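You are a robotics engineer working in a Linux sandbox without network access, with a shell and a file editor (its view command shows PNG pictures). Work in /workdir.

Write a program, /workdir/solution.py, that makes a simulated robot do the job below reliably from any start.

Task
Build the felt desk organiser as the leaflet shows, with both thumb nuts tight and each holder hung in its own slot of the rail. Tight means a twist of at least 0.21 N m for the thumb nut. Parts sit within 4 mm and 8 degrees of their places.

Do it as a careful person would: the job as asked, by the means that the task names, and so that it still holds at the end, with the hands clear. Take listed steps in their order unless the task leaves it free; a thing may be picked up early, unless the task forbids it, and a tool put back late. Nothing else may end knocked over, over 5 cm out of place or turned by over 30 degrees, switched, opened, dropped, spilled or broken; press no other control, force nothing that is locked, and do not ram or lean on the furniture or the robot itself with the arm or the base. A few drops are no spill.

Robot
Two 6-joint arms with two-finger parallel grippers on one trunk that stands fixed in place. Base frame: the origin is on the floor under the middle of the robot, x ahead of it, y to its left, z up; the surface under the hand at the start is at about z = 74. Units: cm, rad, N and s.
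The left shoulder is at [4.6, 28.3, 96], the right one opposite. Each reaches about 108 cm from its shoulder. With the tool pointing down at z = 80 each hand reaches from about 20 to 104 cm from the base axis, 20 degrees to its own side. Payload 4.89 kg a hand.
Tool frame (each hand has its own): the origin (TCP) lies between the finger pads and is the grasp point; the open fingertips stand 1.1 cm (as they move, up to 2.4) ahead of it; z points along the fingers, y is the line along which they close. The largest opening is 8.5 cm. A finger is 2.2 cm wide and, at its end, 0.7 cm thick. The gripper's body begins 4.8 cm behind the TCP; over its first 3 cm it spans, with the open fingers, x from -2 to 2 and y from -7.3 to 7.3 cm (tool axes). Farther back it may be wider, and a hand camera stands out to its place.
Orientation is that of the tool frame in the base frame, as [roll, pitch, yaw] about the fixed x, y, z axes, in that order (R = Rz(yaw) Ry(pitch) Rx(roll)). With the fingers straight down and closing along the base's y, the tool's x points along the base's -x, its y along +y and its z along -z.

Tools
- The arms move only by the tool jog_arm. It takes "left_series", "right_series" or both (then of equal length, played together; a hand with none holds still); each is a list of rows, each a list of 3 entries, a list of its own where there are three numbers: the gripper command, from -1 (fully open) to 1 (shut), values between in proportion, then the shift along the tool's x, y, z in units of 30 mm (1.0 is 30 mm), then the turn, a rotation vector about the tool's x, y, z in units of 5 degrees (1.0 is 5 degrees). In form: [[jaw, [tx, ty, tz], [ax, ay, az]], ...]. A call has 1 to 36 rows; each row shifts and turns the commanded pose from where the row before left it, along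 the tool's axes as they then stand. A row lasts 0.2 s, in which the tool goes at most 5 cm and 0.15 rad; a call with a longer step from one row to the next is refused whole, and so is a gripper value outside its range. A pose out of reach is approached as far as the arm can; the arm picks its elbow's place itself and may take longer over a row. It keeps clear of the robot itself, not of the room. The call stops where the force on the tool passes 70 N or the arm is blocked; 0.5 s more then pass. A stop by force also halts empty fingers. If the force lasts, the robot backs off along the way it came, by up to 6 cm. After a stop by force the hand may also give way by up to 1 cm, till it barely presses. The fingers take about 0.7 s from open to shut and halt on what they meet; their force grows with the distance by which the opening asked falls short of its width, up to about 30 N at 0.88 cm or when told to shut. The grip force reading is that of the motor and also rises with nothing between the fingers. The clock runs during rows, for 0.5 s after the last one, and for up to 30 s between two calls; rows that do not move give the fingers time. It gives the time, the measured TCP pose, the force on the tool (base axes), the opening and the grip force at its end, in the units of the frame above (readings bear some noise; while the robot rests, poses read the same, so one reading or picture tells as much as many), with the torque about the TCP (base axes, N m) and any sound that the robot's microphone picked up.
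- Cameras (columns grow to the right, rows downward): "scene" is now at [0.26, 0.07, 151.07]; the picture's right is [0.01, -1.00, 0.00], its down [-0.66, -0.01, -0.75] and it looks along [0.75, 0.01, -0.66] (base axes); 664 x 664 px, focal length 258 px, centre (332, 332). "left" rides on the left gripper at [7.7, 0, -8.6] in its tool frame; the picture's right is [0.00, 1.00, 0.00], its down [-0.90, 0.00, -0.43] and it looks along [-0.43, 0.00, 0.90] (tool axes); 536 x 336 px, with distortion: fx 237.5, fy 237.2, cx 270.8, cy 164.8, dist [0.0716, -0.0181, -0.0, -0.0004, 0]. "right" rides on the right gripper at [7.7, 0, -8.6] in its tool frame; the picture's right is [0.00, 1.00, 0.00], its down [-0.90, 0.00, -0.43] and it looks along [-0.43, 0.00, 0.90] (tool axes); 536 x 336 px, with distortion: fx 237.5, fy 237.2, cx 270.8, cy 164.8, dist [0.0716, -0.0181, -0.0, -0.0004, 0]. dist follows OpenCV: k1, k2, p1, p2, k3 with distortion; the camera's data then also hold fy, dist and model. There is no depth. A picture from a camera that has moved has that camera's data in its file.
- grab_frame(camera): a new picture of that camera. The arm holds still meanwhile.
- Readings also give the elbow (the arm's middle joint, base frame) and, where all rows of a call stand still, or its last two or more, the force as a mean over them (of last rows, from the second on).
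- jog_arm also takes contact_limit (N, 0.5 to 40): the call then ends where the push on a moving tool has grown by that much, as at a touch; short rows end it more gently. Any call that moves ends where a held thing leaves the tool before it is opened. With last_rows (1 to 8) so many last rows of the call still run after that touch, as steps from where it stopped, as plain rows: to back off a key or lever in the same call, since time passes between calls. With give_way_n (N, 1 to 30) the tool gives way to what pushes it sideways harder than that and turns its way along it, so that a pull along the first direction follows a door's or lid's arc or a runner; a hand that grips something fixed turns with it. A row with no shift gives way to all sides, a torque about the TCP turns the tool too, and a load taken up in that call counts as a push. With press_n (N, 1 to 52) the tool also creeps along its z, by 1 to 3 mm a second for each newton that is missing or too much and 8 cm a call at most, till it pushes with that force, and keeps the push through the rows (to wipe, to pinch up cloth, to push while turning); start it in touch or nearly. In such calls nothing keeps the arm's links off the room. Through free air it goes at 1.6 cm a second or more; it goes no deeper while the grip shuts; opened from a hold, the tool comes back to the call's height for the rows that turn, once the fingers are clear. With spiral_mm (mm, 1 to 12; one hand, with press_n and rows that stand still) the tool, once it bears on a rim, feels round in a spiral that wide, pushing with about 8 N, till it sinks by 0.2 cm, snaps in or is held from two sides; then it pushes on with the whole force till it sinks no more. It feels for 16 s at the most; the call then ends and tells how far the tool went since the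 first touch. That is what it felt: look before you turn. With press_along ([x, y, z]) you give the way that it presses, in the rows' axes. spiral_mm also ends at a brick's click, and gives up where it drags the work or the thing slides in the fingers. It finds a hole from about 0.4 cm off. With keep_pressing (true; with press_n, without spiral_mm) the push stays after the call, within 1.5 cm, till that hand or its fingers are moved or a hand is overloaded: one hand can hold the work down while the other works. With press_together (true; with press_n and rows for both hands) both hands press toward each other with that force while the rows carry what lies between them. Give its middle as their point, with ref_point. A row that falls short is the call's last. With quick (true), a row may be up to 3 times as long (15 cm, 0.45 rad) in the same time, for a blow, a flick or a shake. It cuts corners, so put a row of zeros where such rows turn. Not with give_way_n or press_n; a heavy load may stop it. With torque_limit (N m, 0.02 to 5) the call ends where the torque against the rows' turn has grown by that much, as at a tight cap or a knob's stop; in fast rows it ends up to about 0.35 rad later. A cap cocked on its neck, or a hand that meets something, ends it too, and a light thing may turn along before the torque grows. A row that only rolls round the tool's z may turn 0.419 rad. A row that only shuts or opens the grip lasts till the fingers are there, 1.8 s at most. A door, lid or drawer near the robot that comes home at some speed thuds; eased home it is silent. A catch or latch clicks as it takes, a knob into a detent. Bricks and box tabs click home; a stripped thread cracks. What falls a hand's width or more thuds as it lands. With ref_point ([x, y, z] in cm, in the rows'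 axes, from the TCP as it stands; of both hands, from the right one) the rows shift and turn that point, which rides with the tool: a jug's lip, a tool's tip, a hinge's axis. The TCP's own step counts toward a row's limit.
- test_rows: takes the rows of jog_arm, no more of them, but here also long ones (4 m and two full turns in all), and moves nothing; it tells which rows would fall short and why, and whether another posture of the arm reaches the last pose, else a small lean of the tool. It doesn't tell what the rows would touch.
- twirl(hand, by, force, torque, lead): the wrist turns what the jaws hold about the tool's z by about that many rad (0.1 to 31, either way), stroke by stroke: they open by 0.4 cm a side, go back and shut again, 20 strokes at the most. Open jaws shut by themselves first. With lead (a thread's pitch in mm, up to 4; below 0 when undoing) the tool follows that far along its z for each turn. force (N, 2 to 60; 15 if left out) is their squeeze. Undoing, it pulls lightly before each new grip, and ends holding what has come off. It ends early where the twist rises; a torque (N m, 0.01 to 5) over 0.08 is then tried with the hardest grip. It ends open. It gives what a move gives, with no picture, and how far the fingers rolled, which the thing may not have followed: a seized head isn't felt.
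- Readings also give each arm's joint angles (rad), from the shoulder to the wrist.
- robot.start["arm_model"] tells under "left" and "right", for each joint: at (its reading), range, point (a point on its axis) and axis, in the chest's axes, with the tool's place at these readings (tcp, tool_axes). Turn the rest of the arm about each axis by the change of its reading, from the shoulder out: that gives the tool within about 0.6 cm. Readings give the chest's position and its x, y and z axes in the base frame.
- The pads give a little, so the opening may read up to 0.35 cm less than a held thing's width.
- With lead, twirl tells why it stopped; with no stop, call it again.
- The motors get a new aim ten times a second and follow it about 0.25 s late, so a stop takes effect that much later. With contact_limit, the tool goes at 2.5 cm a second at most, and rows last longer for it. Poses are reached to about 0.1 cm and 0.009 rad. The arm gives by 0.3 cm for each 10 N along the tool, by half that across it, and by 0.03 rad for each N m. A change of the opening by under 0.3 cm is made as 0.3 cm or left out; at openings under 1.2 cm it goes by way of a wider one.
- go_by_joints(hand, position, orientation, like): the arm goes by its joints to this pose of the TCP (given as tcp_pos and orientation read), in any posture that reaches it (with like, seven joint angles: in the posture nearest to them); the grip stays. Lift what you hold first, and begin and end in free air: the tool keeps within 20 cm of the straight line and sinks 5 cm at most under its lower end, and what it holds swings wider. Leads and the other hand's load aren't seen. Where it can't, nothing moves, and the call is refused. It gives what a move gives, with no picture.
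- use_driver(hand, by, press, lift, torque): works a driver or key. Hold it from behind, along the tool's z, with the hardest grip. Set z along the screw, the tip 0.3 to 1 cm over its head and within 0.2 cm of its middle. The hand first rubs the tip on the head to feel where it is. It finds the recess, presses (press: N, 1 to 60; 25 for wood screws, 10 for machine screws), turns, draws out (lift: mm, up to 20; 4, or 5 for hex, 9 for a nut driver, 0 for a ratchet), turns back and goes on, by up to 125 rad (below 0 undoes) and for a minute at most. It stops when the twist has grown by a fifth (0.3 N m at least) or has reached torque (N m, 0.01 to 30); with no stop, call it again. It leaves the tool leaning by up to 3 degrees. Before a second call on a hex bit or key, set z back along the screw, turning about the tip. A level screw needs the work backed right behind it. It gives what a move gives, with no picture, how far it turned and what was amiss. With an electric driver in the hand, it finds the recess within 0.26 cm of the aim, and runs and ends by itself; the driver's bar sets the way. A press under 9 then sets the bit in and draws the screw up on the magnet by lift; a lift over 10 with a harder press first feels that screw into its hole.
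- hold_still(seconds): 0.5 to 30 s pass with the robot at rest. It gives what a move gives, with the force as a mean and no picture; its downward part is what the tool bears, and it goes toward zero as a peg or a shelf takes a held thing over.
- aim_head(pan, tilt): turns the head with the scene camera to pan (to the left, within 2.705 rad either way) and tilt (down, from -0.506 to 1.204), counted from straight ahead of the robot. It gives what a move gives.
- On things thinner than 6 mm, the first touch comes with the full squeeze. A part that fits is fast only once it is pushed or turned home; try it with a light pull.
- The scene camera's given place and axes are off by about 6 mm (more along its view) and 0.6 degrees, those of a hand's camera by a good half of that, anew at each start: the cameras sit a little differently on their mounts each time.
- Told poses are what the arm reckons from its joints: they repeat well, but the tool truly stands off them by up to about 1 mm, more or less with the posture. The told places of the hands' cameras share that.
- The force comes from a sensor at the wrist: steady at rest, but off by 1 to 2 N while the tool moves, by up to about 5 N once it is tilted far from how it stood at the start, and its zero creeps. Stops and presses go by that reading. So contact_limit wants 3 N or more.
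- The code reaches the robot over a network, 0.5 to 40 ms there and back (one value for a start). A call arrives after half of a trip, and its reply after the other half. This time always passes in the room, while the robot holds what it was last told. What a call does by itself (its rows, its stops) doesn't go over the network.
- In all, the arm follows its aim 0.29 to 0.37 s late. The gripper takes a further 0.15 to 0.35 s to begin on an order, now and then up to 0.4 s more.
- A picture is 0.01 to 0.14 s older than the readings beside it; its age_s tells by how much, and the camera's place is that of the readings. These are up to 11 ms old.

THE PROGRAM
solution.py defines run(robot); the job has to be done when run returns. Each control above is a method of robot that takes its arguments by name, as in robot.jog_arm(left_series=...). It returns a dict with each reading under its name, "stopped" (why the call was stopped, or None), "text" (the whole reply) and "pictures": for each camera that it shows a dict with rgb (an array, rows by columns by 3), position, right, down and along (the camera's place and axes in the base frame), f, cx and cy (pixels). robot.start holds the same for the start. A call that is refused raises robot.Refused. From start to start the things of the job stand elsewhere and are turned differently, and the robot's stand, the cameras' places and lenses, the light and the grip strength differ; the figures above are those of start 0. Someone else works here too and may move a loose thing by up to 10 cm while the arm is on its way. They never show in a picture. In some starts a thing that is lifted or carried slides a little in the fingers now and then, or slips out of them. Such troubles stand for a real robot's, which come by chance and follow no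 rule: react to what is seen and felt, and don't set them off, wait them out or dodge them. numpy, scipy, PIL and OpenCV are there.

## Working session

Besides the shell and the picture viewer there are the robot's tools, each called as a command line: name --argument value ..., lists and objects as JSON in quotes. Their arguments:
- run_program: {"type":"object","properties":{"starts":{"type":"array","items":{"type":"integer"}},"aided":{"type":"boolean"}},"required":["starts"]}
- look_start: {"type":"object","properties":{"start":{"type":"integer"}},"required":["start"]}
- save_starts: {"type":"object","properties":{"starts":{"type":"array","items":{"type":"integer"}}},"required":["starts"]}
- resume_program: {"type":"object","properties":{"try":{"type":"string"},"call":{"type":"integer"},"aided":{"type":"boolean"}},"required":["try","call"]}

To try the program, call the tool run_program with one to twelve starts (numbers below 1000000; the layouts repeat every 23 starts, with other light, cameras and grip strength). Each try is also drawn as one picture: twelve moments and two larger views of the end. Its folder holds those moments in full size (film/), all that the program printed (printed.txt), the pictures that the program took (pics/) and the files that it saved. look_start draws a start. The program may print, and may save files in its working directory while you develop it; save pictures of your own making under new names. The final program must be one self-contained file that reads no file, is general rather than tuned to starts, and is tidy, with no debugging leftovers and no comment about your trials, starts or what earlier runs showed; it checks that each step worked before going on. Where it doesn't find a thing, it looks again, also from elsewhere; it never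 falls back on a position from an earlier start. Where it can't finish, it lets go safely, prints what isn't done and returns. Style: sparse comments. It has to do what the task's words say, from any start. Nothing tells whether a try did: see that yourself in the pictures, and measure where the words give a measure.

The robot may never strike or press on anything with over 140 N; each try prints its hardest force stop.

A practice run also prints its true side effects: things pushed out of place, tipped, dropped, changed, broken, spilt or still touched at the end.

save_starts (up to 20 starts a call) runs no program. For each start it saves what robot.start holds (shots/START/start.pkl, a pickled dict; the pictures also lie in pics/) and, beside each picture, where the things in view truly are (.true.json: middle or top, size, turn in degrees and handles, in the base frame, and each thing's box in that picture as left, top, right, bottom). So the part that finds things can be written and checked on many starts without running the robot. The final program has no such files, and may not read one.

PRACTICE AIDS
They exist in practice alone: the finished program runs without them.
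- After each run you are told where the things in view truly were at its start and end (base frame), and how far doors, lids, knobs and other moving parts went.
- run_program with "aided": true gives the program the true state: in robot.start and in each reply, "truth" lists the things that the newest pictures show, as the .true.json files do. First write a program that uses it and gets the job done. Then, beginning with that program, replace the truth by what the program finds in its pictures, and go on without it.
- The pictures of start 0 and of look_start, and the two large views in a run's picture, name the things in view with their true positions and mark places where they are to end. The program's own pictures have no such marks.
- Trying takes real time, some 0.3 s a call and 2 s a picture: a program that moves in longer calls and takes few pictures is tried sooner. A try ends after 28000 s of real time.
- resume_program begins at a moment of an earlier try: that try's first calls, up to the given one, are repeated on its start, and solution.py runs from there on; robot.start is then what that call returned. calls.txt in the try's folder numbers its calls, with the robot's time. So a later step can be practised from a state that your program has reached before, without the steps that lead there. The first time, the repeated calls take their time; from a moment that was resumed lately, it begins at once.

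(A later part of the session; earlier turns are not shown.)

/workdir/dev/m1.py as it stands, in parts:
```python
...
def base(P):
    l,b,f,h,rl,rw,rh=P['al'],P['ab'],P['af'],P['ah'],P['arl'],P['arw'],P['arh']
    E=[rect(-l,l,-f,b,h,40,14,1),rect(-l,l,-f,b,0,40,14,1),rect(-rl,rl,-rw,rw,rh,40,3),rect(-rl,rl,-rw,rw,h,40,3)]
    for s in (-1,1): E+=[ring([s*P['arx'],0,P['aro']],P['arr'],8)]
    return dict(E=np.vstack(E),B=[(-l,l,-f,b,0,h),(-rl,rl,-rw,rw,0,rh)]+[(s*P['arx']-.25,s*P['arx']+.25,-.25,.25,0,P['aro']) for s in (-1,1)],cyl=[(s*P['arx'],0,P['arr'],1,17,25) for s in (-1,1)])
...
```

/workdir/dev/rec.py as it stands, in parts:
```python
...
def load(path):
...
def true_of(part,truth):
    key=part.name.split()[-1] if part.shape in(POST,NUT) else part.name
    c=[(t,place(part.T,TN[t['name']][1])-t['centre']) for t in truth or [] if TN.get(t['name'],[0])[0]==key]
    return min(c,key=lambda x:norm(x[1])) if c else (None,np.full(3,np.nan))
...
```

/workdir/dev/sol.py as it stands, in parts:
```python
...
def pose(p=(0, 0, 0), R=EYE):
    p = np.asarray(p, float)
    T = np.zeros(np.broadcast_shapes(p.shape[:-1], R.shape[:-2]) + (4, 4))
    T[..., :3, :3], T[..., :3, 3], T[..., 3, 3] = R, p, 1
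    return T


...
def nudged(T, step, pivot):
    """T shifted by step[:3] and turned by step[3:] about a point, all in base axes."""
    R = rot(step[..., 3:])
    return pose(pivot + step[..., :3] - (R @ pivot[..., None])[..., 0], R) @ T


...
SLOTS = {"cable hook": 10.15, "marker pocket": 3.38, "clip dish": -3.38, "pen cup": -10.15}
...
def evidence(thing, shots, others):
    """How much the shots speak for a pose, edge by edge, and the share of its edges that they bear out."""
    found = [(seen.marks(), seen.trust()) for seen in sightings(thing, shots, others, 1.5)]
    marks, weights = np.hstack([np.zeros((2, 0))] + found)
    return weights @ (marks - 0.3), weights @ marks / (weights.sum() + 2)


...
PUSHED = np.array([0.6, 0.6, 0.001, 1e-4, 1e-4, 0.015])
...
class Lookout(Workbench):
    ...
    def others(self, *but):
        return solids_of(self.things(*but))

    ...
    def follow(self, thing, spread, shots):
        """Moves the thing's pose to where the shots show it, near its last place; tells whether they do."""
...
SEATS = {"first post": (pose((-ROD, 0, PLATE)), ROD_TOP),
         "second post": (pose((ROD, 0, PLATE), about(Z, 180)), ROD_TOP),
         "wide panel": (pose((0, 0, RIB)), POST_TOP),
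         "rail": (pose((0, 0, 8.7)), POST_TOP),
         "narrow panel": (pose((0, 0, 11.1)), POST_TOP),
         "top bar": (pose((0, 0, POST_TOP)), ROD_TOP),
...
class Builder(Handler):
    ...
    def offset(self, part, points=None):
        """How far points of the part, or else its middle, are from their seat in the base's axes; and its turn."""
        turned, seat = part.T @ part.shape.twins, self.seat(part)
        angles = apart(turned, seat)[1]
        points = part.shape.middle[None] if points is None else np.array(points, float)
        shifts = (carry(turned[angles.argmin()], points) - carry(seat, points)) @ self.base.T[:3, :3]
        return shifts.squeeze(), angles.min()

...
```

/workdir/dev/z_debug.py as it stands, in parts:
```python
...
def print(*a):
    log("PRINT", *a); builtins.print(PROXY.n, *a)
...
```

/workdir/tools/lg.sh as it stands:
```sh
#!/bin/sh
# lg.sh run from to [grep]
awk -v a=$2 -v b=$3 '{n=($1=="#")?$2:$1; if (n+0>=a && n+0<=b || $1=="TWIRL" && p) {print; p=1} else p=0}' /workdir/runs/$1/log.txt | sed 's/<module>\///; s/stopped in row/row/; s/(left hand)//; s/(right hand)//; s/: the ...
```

View /workdir/view/a.png

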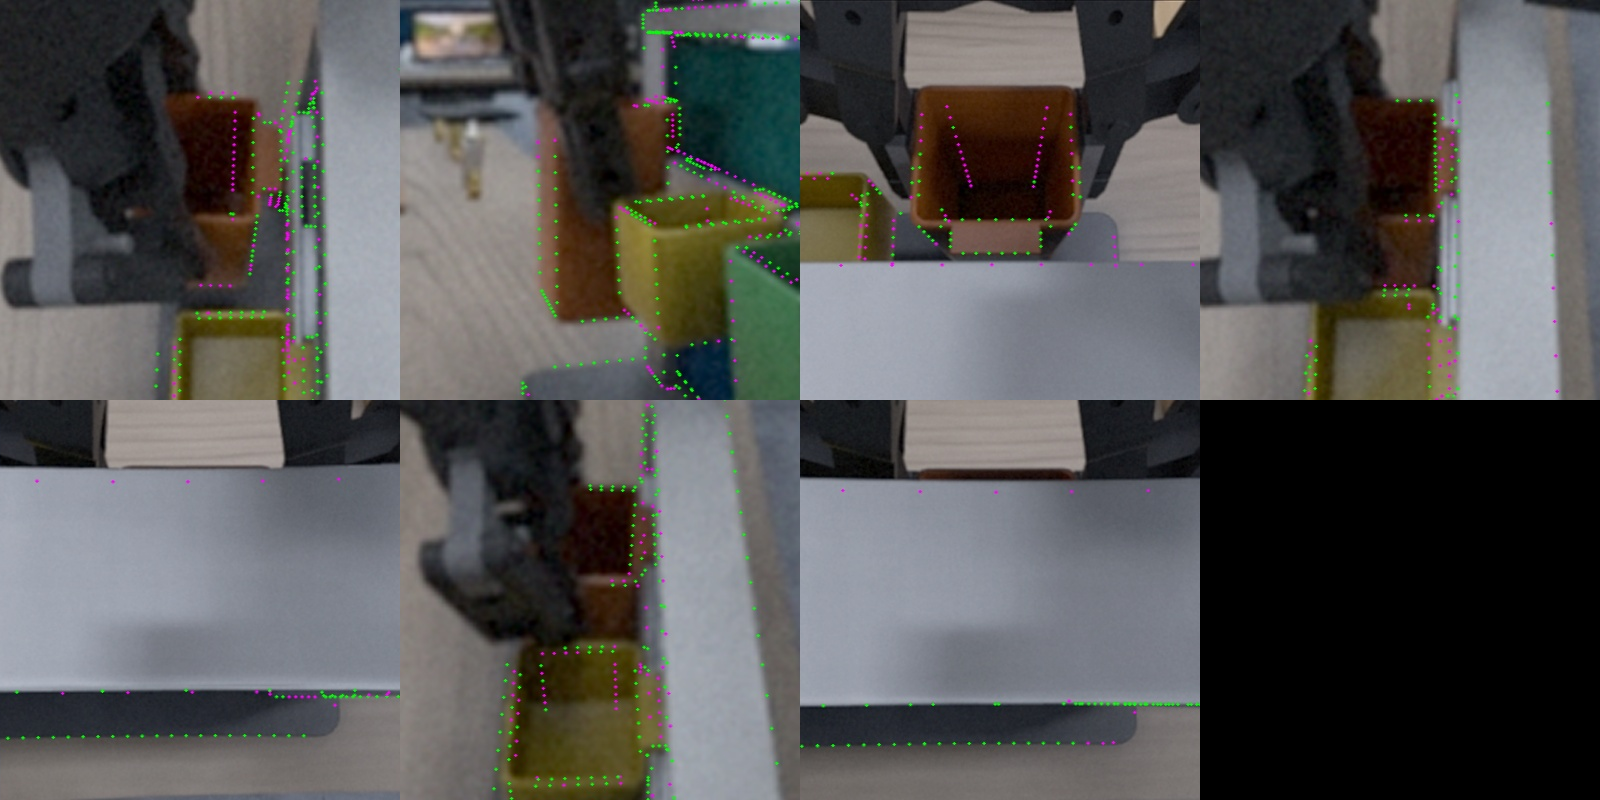

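```bash
cd /workdir; cat dev/rec.py dev/reg.py; grep -h "# .* refit" runs/02[14]_*/log.txt | grep -E "seen \[[0-9.]+, [0-9.]+, [0-9.]+" | sed 's/base moved[^e]*e[^e]*err/B err/' | cut -c1-170
```

```text
from data import *
import sol
START=pickle.load(open('/workdir/shots/0/start.pkl','rb'))
def load(path):
    st=pickle.load(open(path if path[0]=='/' else '/workdir/runs/'+path,'rb'))
    class R: start=START
    s=Builder(R)
    for n,(T,lost) in st['parts'].items(): s.parts[n].T,s.parts[n].lost=T,lost
    s.base.mounted=[s.parts[n] for n in st['mounted']]
    s.fixtures=[Thing(n,{"leaflet":LEAFLET,"peg holder":PEG_HOLDER,"slotted holder":SLOTTED_HOLDER}.get(n) or fixture_shape(b),T) for n,T,b in st['fixtures']]
    s.table,s.bare,s.site=st['table'],st['bare'],st['site']
    for a,(e,w,asked,part,hold,span,T,width,*_) in zip(s.arms,st['arms']):
        a.camera.error,a.camera.wood,a.asked,a.part,a.hold,a.span,a.T,a.aim,a.width=e,w,asked,s.parts.get(part),hold,span,T,T,width
    for a in s.arms:
        if a.part: a.grip(a.part,inv(a.hold),a.span)
    shots=[]
    for told,png,focal,centre,lens,right,wood,aT,aS in st.get('shots',[]):
        pic=dict(right=told[:3,0],down=told[:3,1],along=told[:3,2],position=told[:3,3],rgb=cv2.imdecode(png,1),f=focal[0],fy=focal[1],cx=centre[0],cy=centre[1],dist=lens)
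        h=Shot(pic,s.arms[right].camera,Solids(aT,aS)); h.wood=wood; shots.append(h)
    return s,s.parts.get(st.get('part')),shots,st
def true_of(part,truth):
    key=part.name.split()[-1] if part.shape in(POST,NUT) else part.name
    c=[(t,place(part.T,TN[t['name']][1])-t['centre']) for t in truth or [] if TN.get(t['name'],[0])[0]==key]
    return min(c,key=lambda x:norm(x[1])) if c else (None,np.full(3,np.nan))
def zoom(shot,things,others,centre,size,px=500,dots=True):
    half=float(np.clip(size*237/norm(shot.eye-centre),15,200)); sc=px/2/half
    o=shot.project(np.array([centre],float))[0][0].round()-half
    im=cv2.warpAffine((255*(shot.image/255)**.7).astype('uint8'),np.array([[sc,0,-o[0]*sc],[0,sc,-o[1]*sc]],float),(px,px),flags=cv2.INTER_CUBIC)
    for t in things if dots else []:
        for f in sightings(t,[shot],others+solids_of([x for x in things if x is not t]),1.5):
            for q,off,g in zip((f.uv-o)*sc,f.offset,f.strength):
                cv2.circle(im,(int(q[0]*16),int(q[1]*16)),20,(0,255,0) if g>6 and abs(off)<.8 else (255,0,255),-1,cv2.LINE_AA,4)
    return im[::-1,::-1] if shot.R[2,1]>0 else im
def show(ims,cols): grid(ims,cols,'/workdir/view/a.png')
def ortho(h,T,o,u,v,ru,rv,sc=45,gamma=.8):
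    a,b=np.meshgrid(ru[0]+np.arange(int((ru[1]-ru[0])*sc))/sc,rv[1]-np.arange(int((rv[1]-rv[0])*sc))/sc)
    P=carry(T,(np.array(o)+a[...,None]*u+b[...,None]*v).reshape(-1,3)); uv=h.project(P)[0].reshape(a.shape+(2,))
    im=sample(h.image,uv[...,0],uv[...,1],cv2.INTER_CUBIC).clip(0,255); im=(255*(im/255)**gamma).astype('uint8').copy()
    for x in range(int(np.ceil(ru[0])),int(ru[1])+1):
        for y in range(int(np.ceil(rv[0])),int(rv[1])+1): cv2.circle(im,(int((x-ru[0])*sc),int((rv[1]-y)*sc)),1+(y==0 or x%5==0),(0,255,255),-1)
    return im
"""regression on refit records: reg.py PATTERN [v] [p]"""
from rec import *
import multiprocessing as mp
SEEN=[0]; _t=sol.track
def _tr(*a):
    r=_t(*a); SEEN[0]=r[0]; return r
sol.track=_tr
def errs(s,part,st,wb):
    t,e=true_of(part,st['truth']); b=true_of(s.base,st['truth'])[1]
    R=s.base.T[:3,:3] if wb else part.T[:3,:3]
    if t is None: return np.full(5,np.nan)
    zs=np.ptp(carry(part.T,part.shape.corners)[:,2])-np.ptp(t['foot_top_z'])
    return np.r_[(e-(b*(1,1,0) if wb else 0))@R, zs if part.shape is not NUT else 0, norm(b[:2]) if wb else 0]
def one(f):
    sol.RNG=np.random.default_rng(1); rng=np.random.default_rng(abs(hash(f[-20:]))%1000 if 0 else int(f[-8:-4]))
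    s,part,shots,st=load(f); wb=st['with_base']; arm=s.holder(part)
    e0=errs(s,part,st,wb); t0=time.process_time()
    ok=s.refit(part,shots,wb,st['doubt']); e=errs(s,part,st,wb); out=dict(f=f,name=part.name,n=len(shots),wb=wb,held=bool(arm),e0=e0,e=e,ok=ok,seen=SEEN[0],t=time.process_time()-t0,pert=[])
    if 'p' in sys.argv and wb and arm and len(shots)>1 and abs(e).max()<.3:
        T,B=part.T,s.base.T
        for kind in 'slide','turn','base':
            part.T=T; s.base.move(B); R=arm.T[:3,:3]; a=rng.uniform(0,6.28)
            for h in shots: h.shake=np.zeros(6); h.settle()
            if kind=='slide': part.T=nudged(T,np.r_[R@[.8*np.cos(a),0,.8*np.sin(a)],R[:,1]*.02],arm.T[:3,3])
            if kind=='turn': part.T=nudged(T,np.r_[0,0,0,R[:,1]*np.sign(a-3.14)*(.07 if part.shape.radius>12 else .15)],place(arm.T,1.5*Z))
            if kind=='base': s.base.move(nudged(B,np.r_[1.3*np.cos(a),1.3*np.sin(a),0,0,0,rng.normal()*.02],s.base.centre()))
            arm.hold=inv(arm.T)@part.T
            ok=s.refit(part,shots,wb,st['doubt']); out['pert'].append((kind,ok,abs(errs(s,part,st,wb)).max(),SEEN[0]))
    return out
if __name__=='__main__':
    for a in sys.argv:
        if "=" in a: sol.P[a.split("=")[0]]=eval(a.split("=")[1])
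    fs=sorted(f for p in sys.argv[1].split(',') for f in glob.glob('/workdir/runs/'+p+'.pkl'))
    with mp.Pool(2) as P: rs=P.map(one,fs,1)
    pickle.dump(rs,open('/tmp/reg.pkl','wb'))
    F=lambda v:' '.join(f'{x:5.2f}' for x in v)
    for r in rs:
        bad=[p for p in r['pert'] if p[2]>.35]
        if "q" in sys.argv: break
        if "v" in sys.argv or bad or abs(r['e']).max()>.25 or not r['ok']:
            print(r['f'][14:].replace('refit_','').replace('.pkl','').replace('_start','/'),f"{r['name'][:12]:12s} n{r['n']}{'B' if r['wb'] else ' '}{'H' if r['held'] else ' '} {r['seen']:.2f} {'  ' if r['ok'] else 'NO'} e0 {F(r['e0'])} | {F(r['e'])}",*[f'{p[0]}:{p[2]:.1f}{"" if p[1] else "no"}' for p in bad])
    for key in [(0,0),(1,1),(1,0),(0,1)]:
        E=np.array([r['e'] for r in rs if (r['wb'],r['held'])==key and r['ok']]).reshape(-1,5)
        if len(E): print('base,held',key,len(E),'rms',F(np.sqrt(np.nanmean(E.clip(-.3,.3)**2,0))),'mean',F(np.nanmean(E.clip(-.3,.3),0)),'big',(abs(E).max(1)>.3).sum())
    for kind in 'slide','turn','base':
        p=[p for r in rs for p in r['pert'] if p[0]==kind]
        if p: print(kind,len(p),'right',sum(q[1] and q[2]<=.35 for q in p),'refused',sum(not q[1] for q in p),'wrong',sum(q[1] and q[2]>.35 for q in p))
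    print('cpu',np.mean([r['t'] for r in rs]).round(2))
    if 'by' in sys.argv:
        for n in sorted({r['name'].replace('first ','').replace('second ','') for r in rs}):
            E=np.array([r['e'] for r in rs if r['wb'] and r['held'] and r['ok'] and r['name'].endswith(n)]).reshape(-1,5).clip(-.3,.3)
            if len(E): print(f'  {n:14s}',len(E),'mean',F(np.nanmean(E,0)),'sd',F(np.nanstd(E,0)))
# 862 refit clip dish n2 seen [0.5, 0.32, 0.39] moved [0.0, 0.0, 0.0] 0.0deg err[-0.02, 0.07, -0.0] yaw91.8/92.0 tilt0.1/0 B err[-0.12, -0.01, -0.04] yaw92.0/92.0 tilt0.0
# 886 refit clip dish n2 seen [0.54, 0.37, 0.37] moved [-0.05, -0.01, 0.08] 0.0deg err[-0.15, 0.01, 0.16] yaw91.7/92.0 tilt0.4/1 B err[-0.09, -0.02, -0.02] yaw91.7/92.0 t
# 939 refit pen cup n2 seen [0.52, 0.42, 0.42] moved [0.06, -0.0, 0.02] 0.2deg err[-0.0, 0.07, 0.03] yaw91.5/91.0 tilt0.3/0 B err[-0.11, -0.04, -0.15] yaw92.0/92.0 tilt0.
# 360 refit wide panel n2 seen [0.78, 0.42, 0.48] moved [-0.02, -0.03, -0.01] 0.2deg err[-0.01, 0.16, 0.4] yaw-95.9/-96.0 tilt1.3/0 B err[-0.03, 0.0, 0.06] yaw-95.7/-95.0
# 267 refit narrow panel n2 seen [0.41, 0.41, 0.65] moved [0.04, -0.05, -0.04] 0.5deg err[0.07, -0.04, -0.01] yaw96.8/-83.0 tilt0.6/0 B err[0.02, -0.09, 0.05] yaw-83.2/-8
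# 472 refit marker pocket n2 seen [0.51, 0.4, 0.42] moved [0.21, 0.03, -0.15] 0.9deg err[0.21, 0.05, -0.03] yaw-82.8/-83.0 tilt1.0/1 B err[-0.05, 0.02, 0.05] yaw-82.9/-83
# 476 refit marker pocket n2 seen [0.45, 0.45, 0.54] moved [-0.19, 0.02, -0.17] 4.7deg err[-0.07, 0.07, 0.03] yaw-82.6/-83.0 tilt3.7/4 B err[-0.04, 0.05, 0.05] yaw-82.9/-
# 496 refit clip dish n3 seen [0.42, 0.43, 0.54] moved [0.06, 0.02, -0.05] 2.4deg err[0.01, 0.06, -0.02] yaw-82.5/-83.0 tilt2.1/0 B err[-0.02, -0.03, 0.05] yaw-82.7/-83.0
# 507 refit clip dish n2 seen [0.43, 0.43, 0.47] moved [-0.06, 0.0, 0.0] 0.5deg err[-0.02, 0.02, 0.07] yaw-82.4/-83.0 tilt0.5/2 B err[-0.02, -0.07, 0.05] yaw-82.3/-83.0 t
# 511 refit clip dish n2 seen [0.44, 0.44, 0.56] moved [-0.14, 0.01, -0.14] 4.6deg err[-0.16, 0.03, 0.16] yaw-82.8/-83.0 tilt5.0/4 B err[-0.08, -0.01, 0.05] yaw-82.7/-83.
# 554 refit pen cup n3 seen [0.46, 0.41, 0.42] moved [0.01, 0.0, -0.03] 0.2deg err[-0.05, 0.03, 0.11] yaw-82.7/-83.0 tilt0.5/0 B err[-0.01, -0.01, 0.05] yaw-82.8/-83.0 ti
# 566 refit pen cup n2 seen [0.42, 0.42, 0.36, 0.39] moved [-0.08, -0.02, 0.14] 0.5deg err[-0.2, -0.06, 0.28] yaw-82.8/-83.0 tilt0.7/0 B err[0.14, 0.04, 0.05] yaw-82.5/-8
# 741 refit pen cup n2 seen [0.55, 0.45, 0.54] moved [-0.74, 0.07, -0.08] 2.9deg err[-0.74, 0.13, 0.04] yaw88.5/88.0 tilt2.9/1 B err[0.03, 0.2, 0.05] yaw88.6/88.0 tilt0.0
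# 752 refit pen cup n3 seen [0.45, 0.44, 0.44] moved [0.75, -0.03, 0.12] 3.2deg err[-0.04, 0.1, 0.12] yaw88.7/88.0 tilt3.0/3 B err[0.04, 0.06, 0.05] yaw88.5/88.0 tilt0.0/
# 759 refit pen cup n3 seen [0.44, 0.44, 0.5] moved [-0.02, -0.03, -0.0] 0.1deg err[0.0, 0.03, 0.15] yaw88.3/88.0 tilt0.2/0 B err[0.05, -0.01, 0.05] yaw88.5/88.0 tilt0.0/
# 770 refit pen cup n2 seen [0.49, 0.36, 0.54] moved [-0.58, 0.02, -0.28] 1.5deg err[-0.58, 0.06, -0.16] yaw88.8/89.0 tilt1.7/1 B err[0.04, 0.06, 0.05] yaw88.6/89.0 tilt0
# 799 refit pen cup n2 seen [0.56, 0.0, 0.64] moved [-0.42, -0.01, -0.11] 3.4deg err[-0.39, 0.02, 0.02] yaw88.7/88.0 tilt3.3/0 B err[0.04, 0.18, 0.05] yaw88.5/89.0 tilt0.
# 803 refit pen cup n2 seen [0.44, 0.44, 0.46] moved [0.11, -0.01, -0.35] 0.8deg err[-0.08, 0.01, 0.17] yaw88.3/88.0 tilt3.5/4 B err[0.04, 0.2, 0.05] yaw88.6/89.0 tilt0.0
# 690 refit pen cup n2 seen [0.59, 0.42, 0.72] moved [-0.7, -0.09, -0.21] 1.7deg err[-0.79, -0.21, -0.09] yaw90.2/90.0 tilt1.7/0 B err[0.0, -0.25, 0.05] yaw90.9/91.0 tilt
# 681 refit pen cup n2 seen [0.44, 0.45, 0.58] moved [-0.08, -0.04, 0.12] 0.6deg err[-0.04, 0.06, 0.2] yaw-57.5/-58.0 tilt0.8/0 B err[-0.13, -0.06, 0.05] yaw-57.6/-58.0 t
# 625 refit pen cup n2 seen [0.42, 0.43, 0.47] moved [0.02, 0.0, -0.1] 0.1deg err[0.01, 0.01, -0.06] yaw-88.2/-88.0 tilt0.1/0 B err[-0.06, 0.1, 0.05] yaw-88.3/-88.0 tilt0
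```

```bash
cd /workdir/dev; cat ed.py; export OMP_NUM_THREADS=1 OPENBLAS_NUM_THREADS=1; cat > t8.py <<'E'
from rec import *
import multiprocessing as mp
def one(f):
    s,part,shots,st=load(f)
    if not st['with_base'] or 'cable hook' not in st['mounted']: return None
    rail=s.parts['rail']; t,e=true_of(rail,st['truth'])
    if t is None: return None
    s.follow(s.base,np.diag(PUSHED),shots)
    riders=[p for p in s.base.mounted if p.name in ('rail','narrow panel')]
    for p in s.base.mounted:
        if p.name in SLOTS:
            seat=s.seat(p); x=s.offset(p)[0][0]
            p.T=s.base.T@pose((x,0,0))@nudged(SEATS[p.name][0],np.array([0,-.03,0,.07,0,0]),np.array([0,-.7,10.3])); riders.append(p)
    poses=[p.T for p in riders]; out=[]
    for d in np.arange(0,.61,.1):
        for p,T in zip(riders,poses): p.T=pose(-d*Z)@T
        out.append(evidence(s.base,shots,s.others(s.base)))
    out=np.array(out)
    return f"{f[14:25]} {f[-8:-4]} {part.name[:6]} n{len(shots)} true {83.9-t['centre'][2]:.1f}/{t['tilt']} best {out[:,0].argmax()/10} w {out[:,0].round(0).astype(int)} share {out[0,1]:.2f} {out[:,1].max():.2f}"
with mp.Pool(2) as P:
    for r in P.map(one,sorted(glob.glob('/workdir/runs/024_*/refit_0[4-9]*.pkl')),1):
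        if r: print(r)
E
python t8.py
```

```text
def sub(p,a,b):
    import glob
    p=glob.glob('/workdir/dev/src/'+p+'*')[0]; s=open(p).read(); assert s.count(a)==1,(p,s.count(a),a); open(p,'w').write(s.replace(a,b))
def span(p,a,z,b):
    import glob
    p=glob.glob('/workdir/dev/src/'+p+'*')[0]; s=open(p).read(); assert s.count(a)==1,(p,s.count(a),a); i=s.index(a); j=s.index(z,i) if z else len(s); open(p,'w').write(s[:i]+b+s[j:])
024_start30 0463 marker n3 true 0.0/0 best 0.0 w [74 72 58 59 56 52 43] share 0.52 0.52
024_start30 0472 marker n2 true 0.0/0 best 0.0 w [26 21 21 18 19 17 15] share 0.46 0.46
024_start30 0476 marker n2 true 0.2/2 best 0.2 w [41 44 49 45 36 36 40] share 0.50 0.54
024_start30 0496 clip d n3 true 0.2/2 best 0.1 w [43 69 67 46 36 35 31] share 0.41 0.47
024_start30 0507 clip d n2 true 0.1/2 best 0.1 w [29 37 19 20 19 10  5] share 0.39 0.42
024_start30 0511 clip d n2 true 0.1/2 best 0.1 w [55 61 37 36 32 18 11] share 0.45 0.46
024_start30 0533 pen cu n3 true 0.1/2 best 0.0 w [84 81 74 60 60 49 40] share 0.50 0.50
024_start30 0554 pen cu n3 true 0.0/2 best 0.0 w [72 54 46 38 41 29 28] share 0.48 0.48
024_start30 0566 pen cu n2 true 0.0/0 best 0.0 w [20 14 14 17 10 13 12] share 0.42 0.42
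024_start30 0570 pen cu n2 true 0.0/2 best 0.0 w [35 33 20 13 15 15 16] share 0.44 0.44
024_start33 0644 marker n3 true 0.0/2 best 0.0 w [62 54 49 42 44 42 40] share 0.53 0.53
024_start33 0653 marker n2 true 0.0/2 best 0.0 w [59 57 53 49 45 43 42] share 0.65 0.65
024_start33 0657 marker n2 true 0.2/2 best 0.3 w [58 60 60 61 59 54 48] share 0.57 0.58
024_start33 0678 clip d n3 true 0.2/2 best 0.1 w [67 71 66 69 54 51 48] share 0.48 0.50
024_start33 0687 clip d n2 true 0.3/1 best 0.2 w [43 50 50 46 46 44 36] share 0.47 0.49
024_start33 0691 clip d n2 true 0.3/2 best 0.2 w [45 55 61 57 58 53 48] share 0.46 0.52
024_start33 0730 pen cu n3 true 0.3/2 best 0.3 w [47 57 58 65 53 43 29] share 0.44 0.49
024_start33 0741 pen cu n2 true 0.4/2 best 0.2 w [21 24 25 25 23 21 21] share 0.55 0.60
024_start33 0752 pen cu n3 true 0.4/2 best 0.4 w [30 42 56 42 63 52 49] share 0.40 0.51
024_start33 0759 pen cu n3 true 0.4/2 best 0.5 w [48 50 51 49 53 60 44] share 0.45 0.48
024_start33 0770 pen cu n2 true 0.1/0 best 0.2 w [21 25 25 23 20 19 17] share 0.51 0.55
024_start33 0780 pen cu n3 true 0.3/2 best 0.4 w [56 53 62 58 64 59 48] share 0.46 0.49
024_start33 0787 pen cu n3 true 0.3/2 best 0.4 w [52 57 57 57 61 56 41] share 0.47 0.50
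024_start33 0799 pen cu n2 true 0.3/2 best 0.2 w [23 24 24 24 24 23 23] share 0.54 0.56
024_start33 0803 pen cu n2 true 0.3/2 best 0.3 w [28 28 25 33 24 28 26] share 0.46 0.49
024_start34 0608 marker n3 true 0.0/1 best 0.1 w [67 70 62 56 51 53 49] share 0.63 0.65
024_start34 0618 marker n2 true 0.0/1 best 0.1 w [43 43 42 39 37 34 31] share 0.74 0.75
024_start34 0622 marker n2 true 0.0/2 best 0.0 w [54 54 49 42 38 35 31] share 0.67 0.67
024_start34 0644 clip d n3 true 0.0/2 best 0.0 w [136 111 105  97  94  89  89] share 0.66 0.66
024_start34 0655 clip d n2 true 0.3/2 best 0.2 w [55 58 59 56 46 44 44] share 0.59 0.61
024_start34 0659 clip d n2 true 0.2/2 best 0.1 w [69 76 73 61 52 50 49] share 0.59 0.62
024_start34 0680 pen cu n3 true 0.2/2 best 0.2 w [76 87 88 71 62 56 56] share 0.54 0.58
024_start34 0690 pen cu n2 true 0.1/1 best 0.1 w [32 32 29 29 29 29 28] share 0.60 0.60
024_start34 0701 pen cu n3 true 0.2/2 best 0.0 w [101  95  94  87  89  91  85] share 0.62 0.62
024_start34 0713 pen cu n2 true 0.2/2 best 0.0 w [40 39 37 34 32 32 32] share 0.65 0.65
024_start34 0717 pen cu n2 true 0.3/2 best 0.1 w [44 51 43 48 47 43 40] share 0.53 0.57
024_start38 0467 marker n3 true 0.0/1 best 0.0 w [70 62 57 52 48 51 39] share 0.53 0.53
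024_start38 0476 marker n2 true 0.0/0 best 0.0 w [32 25 22 18 14 12 12] share 0.49 0.49
024_start38 0480 marker n2 true 0.2/2 best 0.1 w [78 80 74 67 64 62 57] share 0.64 0.65
024_start38 0501 clip d n3 true 0.2/2 best 0.1 w [131 143 136 134 112 104 107] share 0.61 0.63
024_start38 0510 clip d n2 true 0.3/2 best 0.1 w [51 60 57 52 49 39 40] share 0.55 0.60
024_start38 0514 clip d n2 true 0.3/2 best 0.2 w [ 68  81 104  84  66  62  52] share 0.55 0.68
024_start38 0535 pen cu n3 true 0.3/2 best 0.2 w [ 70  82 110 109 100  84  76] share 0.48 0.59
024_start38 0544 pen cu n2 true 0.3/2 best 0.2 w [73 79 93 93 84 74 64] share 0.59 0.67
024_start38 0548 pen cu n2 true 0.3/2 best 0.2 w [ 72  84 102  99  89  74  63] share 0.53 0.62
024_start44 0532 marker n3 true 0.0/1 best 0.0 w [80 73 61 61 66 60 52] share 0.61 0.61
024_start44 0543 marker n2 true 0.1/1 best 0.0 w [57 53 42 39 39 42 44] share 0.57 0.57
024_start44 0547 marker n2 true 0.2/2 best 0.2 w [50 54 66 54 42 39 39] share 0.52 0.58
024_start44 0567 clip d n3 true 0.2/2 best 0.0 w [92 90 91 87 71 68 68] share 0.51 0.51
024_start44 0618 clip d n3 true 0.2/2 best 0.2 w [72 76 77 63 53 52 50] share 0.50 0.52
024_start44 0628 clip d n2 true 0.4/0 best 0.1 w [39 39 36 30 25 26 21] share 0.52 0.52
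024_start44 0632 clip d n2 true 0.3/2 best 0.0 w [89 72 63 55 54 53 49] share 0.66 0.66
024_start44 0672 pen cu n3 true 0.3/2 best 0.1 w [73 82 71 63 54 52 50] share 0.50 0.52
024_start44 0681 pen cu n2 true 0.3/2 best 0.1 w [26 35 19 16 11  7  7] share 0.42 0.46
024_start44 0685 pen cu n2 true 0.4/2 best 0.1 w [51 68 44 36 29 31 22] share 0.46 0.51
024_start49 0547 marker n3 true 0.0/1 best 0.1 w [82 87 74 61 57 60 51] share 0.53 0.55
024_start49 0558 marker n2 true 0.0/1 best 0.0 w [39 35 34 31 30 26 22] share 0.54 0.54
024_start49 0562 marker n2 true 0.0/2 best 0.0 w [57 52 52 52 48 41 40] share 0.57 0.57
024_start49 0582 clip d n3 true 0.0/2 best 0.0 w [92 86 68 59 52 51 39] share 0.50 0.50
024_start49 0592 clip d n2 true 0.0/1 best 0.0 w [59 55 47 45 44 35 36] share 0.49 0.49
024_start49 0596 clip d n2 true 0.2/2 best 0.0 w [92 85 79 69 65 69 58] share 0.55 0.55
024_start49 0616 pen cu n3 true 0.2/2 best 0.1 w [52 75 68 57 44 49 40] share 0.47 0.54
024_start49 0625 pen cu n2 true 0.2/2 best 0.1 w [30 48 29 20 21 16 13] share 0.44 0.53
024_start49 0629 pen cu n2 true 0.2/2 best 0.0 w [51 42 30 22 19 18 12] share 0.48 0.48
```

```bash
cd /workdir; f() { tools/lg.sh $1 $2 $3 | grep -v TEST | sed 's/base moved[^e]*e[^e]*err/B err/' | cut -c1-250; echo; }; f 024_start33 440 468 | grep -v -e travel; f 024_start44 394 420 | grep -v -e travel;  f 024_start44 230 241; f 024_start49 44 52; f 024_start34 130 139
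```

```text
# 441 refit first nut n3 seen [0.71,0.57] moved [-0.04,-0.04,-0.04] 0.1deg err[0.01,-0.11,-0.09] yaw-91.4/-157.0 tilt0.2/1 B err[0.05,0.14,0.05] yaw88.5/88.0 tilt0.0/0 off [-0.26,0.09,2.21] 0.2
  444 t778 _run_module_as_main/insert r p[71.67,-23.57,96.27] F[0.1,0.5,0.2] M[-0.09,0.01,-0.01] w2.81
  445 t780 enter/settle r p[71.76,-23.58,95.33] F[-0.3,-0.2,0.7] M[0.0,-0.02,0.0] w2.81
  446 t781 enter/feel r p[71.76,-23.59,95.34] F[-0.3,-0.2,0.9] M[0.0,-0.03,0.01] w2.81
  447 t784 insert/enter r p[71.78,-23.62,94.75] F[0.3,0.2,1.1] M[-0.15,0.08,0.01] w2.81 STOP row 10  limit
  448 t786 is_caught/is_caught r p[71.75,-23.62,95.34] F[0.2,0.2,0.0] M[-0.05,0.06,-0.03] w2.81
  449 t787 is_caught/is_caught r p[71.76,-23.61,94.85] F[0.5,-0.1,0.1] M[0.0,0.09,0.01] w2.81
# 449 caught False [0.0,-0.02,0.79]
  450 t789 give_up/draw_out r p[71.85,-23.62,96.18] F[-0.2,-0.1,0.3] M[-0.02,-0.01,-0.03] w2.81
# 450 PRINT the first nut did not go in
# 450 plan first nut right mount cost 0.7 tool z[0.0,-0.0,-1.0] x[0.02,1.0,0.0] at [-0.0,0.0,2.9]
# 457 refit first nut n3 seen [0.74,0.68] moved [-0.01,-0.06,-0.05] 0.2deg err[-0.01,-0.12,-0.12] yaw-91.5/-157.0 tilt0.4/1 B err[0.07,0.11,0.05] yaw88.5/88.0 tilt0.0/0 off [-0.03,-0.07,2.08] 0.4
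  458 t802 _run_module_as_main/insert r p[71.76,-23.61,96.31] F[0.6,0.6,-0.1] M[-0.09,0.11,-0.02] w2.81
  459 t804 enter/settle r p[71.74,-23.59,95.43] F[0.0,0.4,0.5] M[-0.08,0.03,0.02] w2.81
  460 t805 enter/feel r p[71.74,-23.59,95.43] F[0.0,0.6,0.2] M[-0.11,0.03,0.01] w2.81
  461 t808 insert/enter r p[71.69,-23.66,94.58] F[0.2,1.0,1.3] M[-0.13,0.12,0.02] w2.72 STOP row 12  limit
  462 t809 is_caught/is_caught r p[71.69,-23.66,94.6] F[-0.2,0.1,0.4] M[-0.06,-0.02,-0.02] w2.72 STOP row 5  limit
  463 t810 is_caught/is_caught r p[71.68,-23.66,94.59] F[-0.2,0.1,0.3] M[-0.05,-0.01,-0.02] w2.72
# 463 caught True [-0.07,0.08,0.48]
  464 t878 insert/tighten r p[71.74,-23.75,94.31] F[0.6,0.5,0.8] M[-0.1,0.12,0.0] w4.16
TWIRL clock: 877.9 | fingers rolled: 16.755 | strokes: 6
  465 t944 insert/tighten r p[71.7,-23.73,94.14] F[0.4,-0.2,-0.1] M[0.0,0.06,0.0] w4.16
TWIRL clock: 944.0 | fingers rolled: 15.708 | strokes: 6
  466 t994 insert/tighten r p[71.73,-23.76,94.01] F[0.5,0.2,0.6] M[-0.08,0.13,-0.01] w4.16 STOP the twist at the wrist rose to the torque asked for
TWIRL clock: 993.5 | fingers rolled: 6.632 | strokes: 5 | stopped: the twist at the wrist rose to the torque asked for
  467 t1006 insert/tighten r p[71.73,-23.75,94.0] F[0.8,0.6,0.1] M[-0.12,0.16,0.0] w4.16 STOP the twist at the wrist rose to the torque asked for
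TWIRL clock: 1006.5 | fingers rolled: 0.0 | strokes: 2 | stopped: the twist at the wrist rose to the torque asked for

# 394 refit first nut n3 seen [0.7,0.65] moved [0.06,-0.1,-0.14] 0.2deg err[0.07,-0.06,-0.12] yaw152.2/-76.0 tilt0.3/1 B err[-0.03,0.06,0.05] yaw-57.7/-58.0 tilt0.0/0 off [0.26,0.13,2.08] 0.3
  395 t674 _run_module_as_main/insert r p[70.75,9.06,96.31] F[-0.5,0.4,-0.1] M[-0.06,-0.07,0.0] w2.73
  396 t675 enter/settle r p[70.61,9.14,95.49] F[0.4,1.0,0.8] M[-0.15,0.05,0.01] w2.73
  397 t676 enter/settle r p[70.7,9.05,95.46] F[0.4,0.7,0.7] M[-0.12,0.06,0.01] w2.73
  398 t677 enter/settle r p[70.63,9.13,95.47] F[0.0,0.0,0.1] M[0.0,-0.01,-0.02] w2.73
  399 t679 enter/feel r p[70.64,9.17,95.47] F[0.0,0.2,0.1] M[-0.03,0.0,0.0] w2.73
  400 t682 insert/enter r p[70.71,9.03,94.82] F[0.6,-0.2,0.9] M[-0.07,-0.02,0.01] w2.73 STOP row 12  limit
  401 t684 is_caught/is_caught r p[70.61,9.05,95.41] F[-0.4,1.3,0.3] M[-0.19,-0.06,0.0] w2.73
  402 t685 is_caught/is_caught r p[70.8,9.05,94.85] F[0.5,0.8,0.7] M[-0.11,0.08,0.01] w2.73
# 402 caught False [0.12,0.09,0.69]
  403 t686 give_up/draw_out r p[70.78,9.05,96.34] F[0.1,0.3,0.8] M[-0.04,0.02,-0.02] w2.73
# 403 PRINT the first nut did not go in
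# 403 plan first nut right mount cost 0.4 tool z[0.0,-0.01,-1.0] x[-0.53,0.85,-0.0] at [0.1,-0.1,3.0]
# 413 refit first nut n3 seen [0.66,0.75] moved [0.05,-0.05,0.21] 1.3deg err[-0.08,0.06,0.07] yaw-27.3/105.0 tilt1.4/1 B err[-0.01,0.04,0.05] yaw-57.7/-58.0 tilt0.0/0 off [-0.09,0.01,2.37] 1.5
  414 t705 _run_module_as_main/insert r p[70.77,8.94,96.18] F[0.8,0.9,0.6] M[-0.13,0.12,-0.01] w2.73
  415 t706 enter/settle r p[70.75,8.87,95.24] F[-0.4,1.8,1.0] M[-0.26,-0.04,0.03] w2.73
  416 t708 enter/feel r p[70.74,8.87,95.24] F[-0.5,1.8,0.5] M[-0.25,-0.06,0.01] w2.73
  417 t710 insert/enter r p[70.73,8.93,94.61] F[0.1,0.8,1.4] M[-0.05,0.01,0.01] w2.73 STOP row 10  limit
  418 t712 is_caught/is_caught r p[70.73,8.93,94.61] F[0.1,0.9,0.9] M[-0.03,0.0,0.0] w2.73 STOP row 3  limit
  419 t712 is_caught/is_caught r p[70.73,8.92,94.62] F[0.9,3.5,0.6] M[0.01,-0.03,0.0] w2.73
# 419 caught True [0.02,-0.03,0.67]
  420 t782 insert/tighten r p[70.78,8.96,94.3] F[-0.2,0.5,0.1] M[-0.07,-0.01,-0.01] w4.15
TWIRL clock: 782.1 | fingers rolled: 19.897 | strokes: 7

  233 t413 take/travel l p[73.75,32.59,87.25] F[-0.2,0.2,-0.2] M[-0.03,-0.01,-0.03] w1.68
  234 t414 take/jaws l p[73.77,32.59,87.25] F[-0.3,-0.1,-0.1] M[0.01,-0.03,-0.01] w4.67
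# 235 refit rail n1 seen [0.53] moved [0.01,-0.06,-0.16] 0.0deg err[-0.02,0.13,0.0] yaw1.8/2.0 tilt0.0/0
  236 t417 _run_module_as_main/take l p[73.74,32.48,82.14] F[-0.4,0.4,0.0] M[-0.05,-0.03,-0.01] w4.67
  237 t420 _run_module_as_main/take l p[73.79,32.55,77.12] F[-0.3,0.0,-0.1] M[-0.01,-0.04,-0.01] w4.67
# 238 refit rail n1 seen [0.07] moved [-0.0,0.0,0.0] 0.0deg err[-8.12,-0.37,0.0] yaw1.8/2.0 tilt0.0/0
  239 t422 miss/back_off l p[73.74,32.55,82.07] F[-0.2,-0.1,-0.1] M[0.03,0.01,-0.03] w4.67
# 239 PRINT the rail was not where the fingers came down

  44 t78 take/travel l p[77.06,5.95,88.69] F[0.4,0.4,-0.4] M[-0.05,0.06,0.01] w8.53
  45 t80 take/jaws l p[77.05,5.95,88.69] F[0.2,0.1,-0.5] M[-0.02,0.02,0.01] w7.63
# 46 refit pen cup n1 seen [0.57] moved [-0.04,-0.02,-0.0] 0.0deg err[-0.12,0.11,0.05] yaw-9.0/-9.0 tilt0.0/0
  47 t82 prepare/take l p[77.04,5.93,83.78] F[0.1,-0.1,0.0] M[0.01,0.01,0.01] w7.63
  48 t85 prepare/take l p[77.03,5.9,78.73] F[-0.1,-0.2,0.2] M[0.05,-0.01,0.01] w7.63
# 49 refit pen cup n1 seen [0.01] moved [0.0,0.0,0.0] 0.0deg err[1.98,-4.89,0.05] yaw-9.0/-11.0 tilt0.0/0
  50 t88 miss/back_off l p[77.02,5.9,83.69] F[-0.1,-0.3,-0.7] M[0.04,-0.04,0.0] w7.63
# 50 PRINT the pen cup was not where the fingers came down

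  131 t251 take/travel l p[87.22,-2.25,85.52] F[-0.8,1.0,1.8] M[-0.03,-0.02,0.01] w3.65
  132 t253 take/jaws l p[87.24,-2.22,85.54] F[-0.5,0.3,1.4] M[0.03,-0.01,0.0] w5.84
# 133 refit second nut n1 seen [0.79] moved [-0.01,-0.05,0.0] 0.0deg err[-0.05,-0.2,0.0] yaw87.0/-85.0 tilt0.0/0
  134 t255 prepare/take l p[88.37,-4.54,81.09] F[-0.8,0.2,2.7] M[0.13,-0.01,0.03] w5.84
  135 t258 prepare/take l p[89.47,-6.77,76.85] F[-0.2,1.3,2.5] M[0.0,0.06,-0.03] w5.84
# 136 refit second nut n1 seen [0.02] moved [0.0,-0.0,0.0] 0.0deg err[-1.75,7.4,0.0] yaw87.0/-85.0 tilt0.0/0
  137 t260 miss/back_off l p[88.33,-4.52,81.14] F[-0.8,0.1,1.7] M[0.08,-0.04,0.02] w5.84
# 137 PRINT the second nut was not where the fingers came down
```

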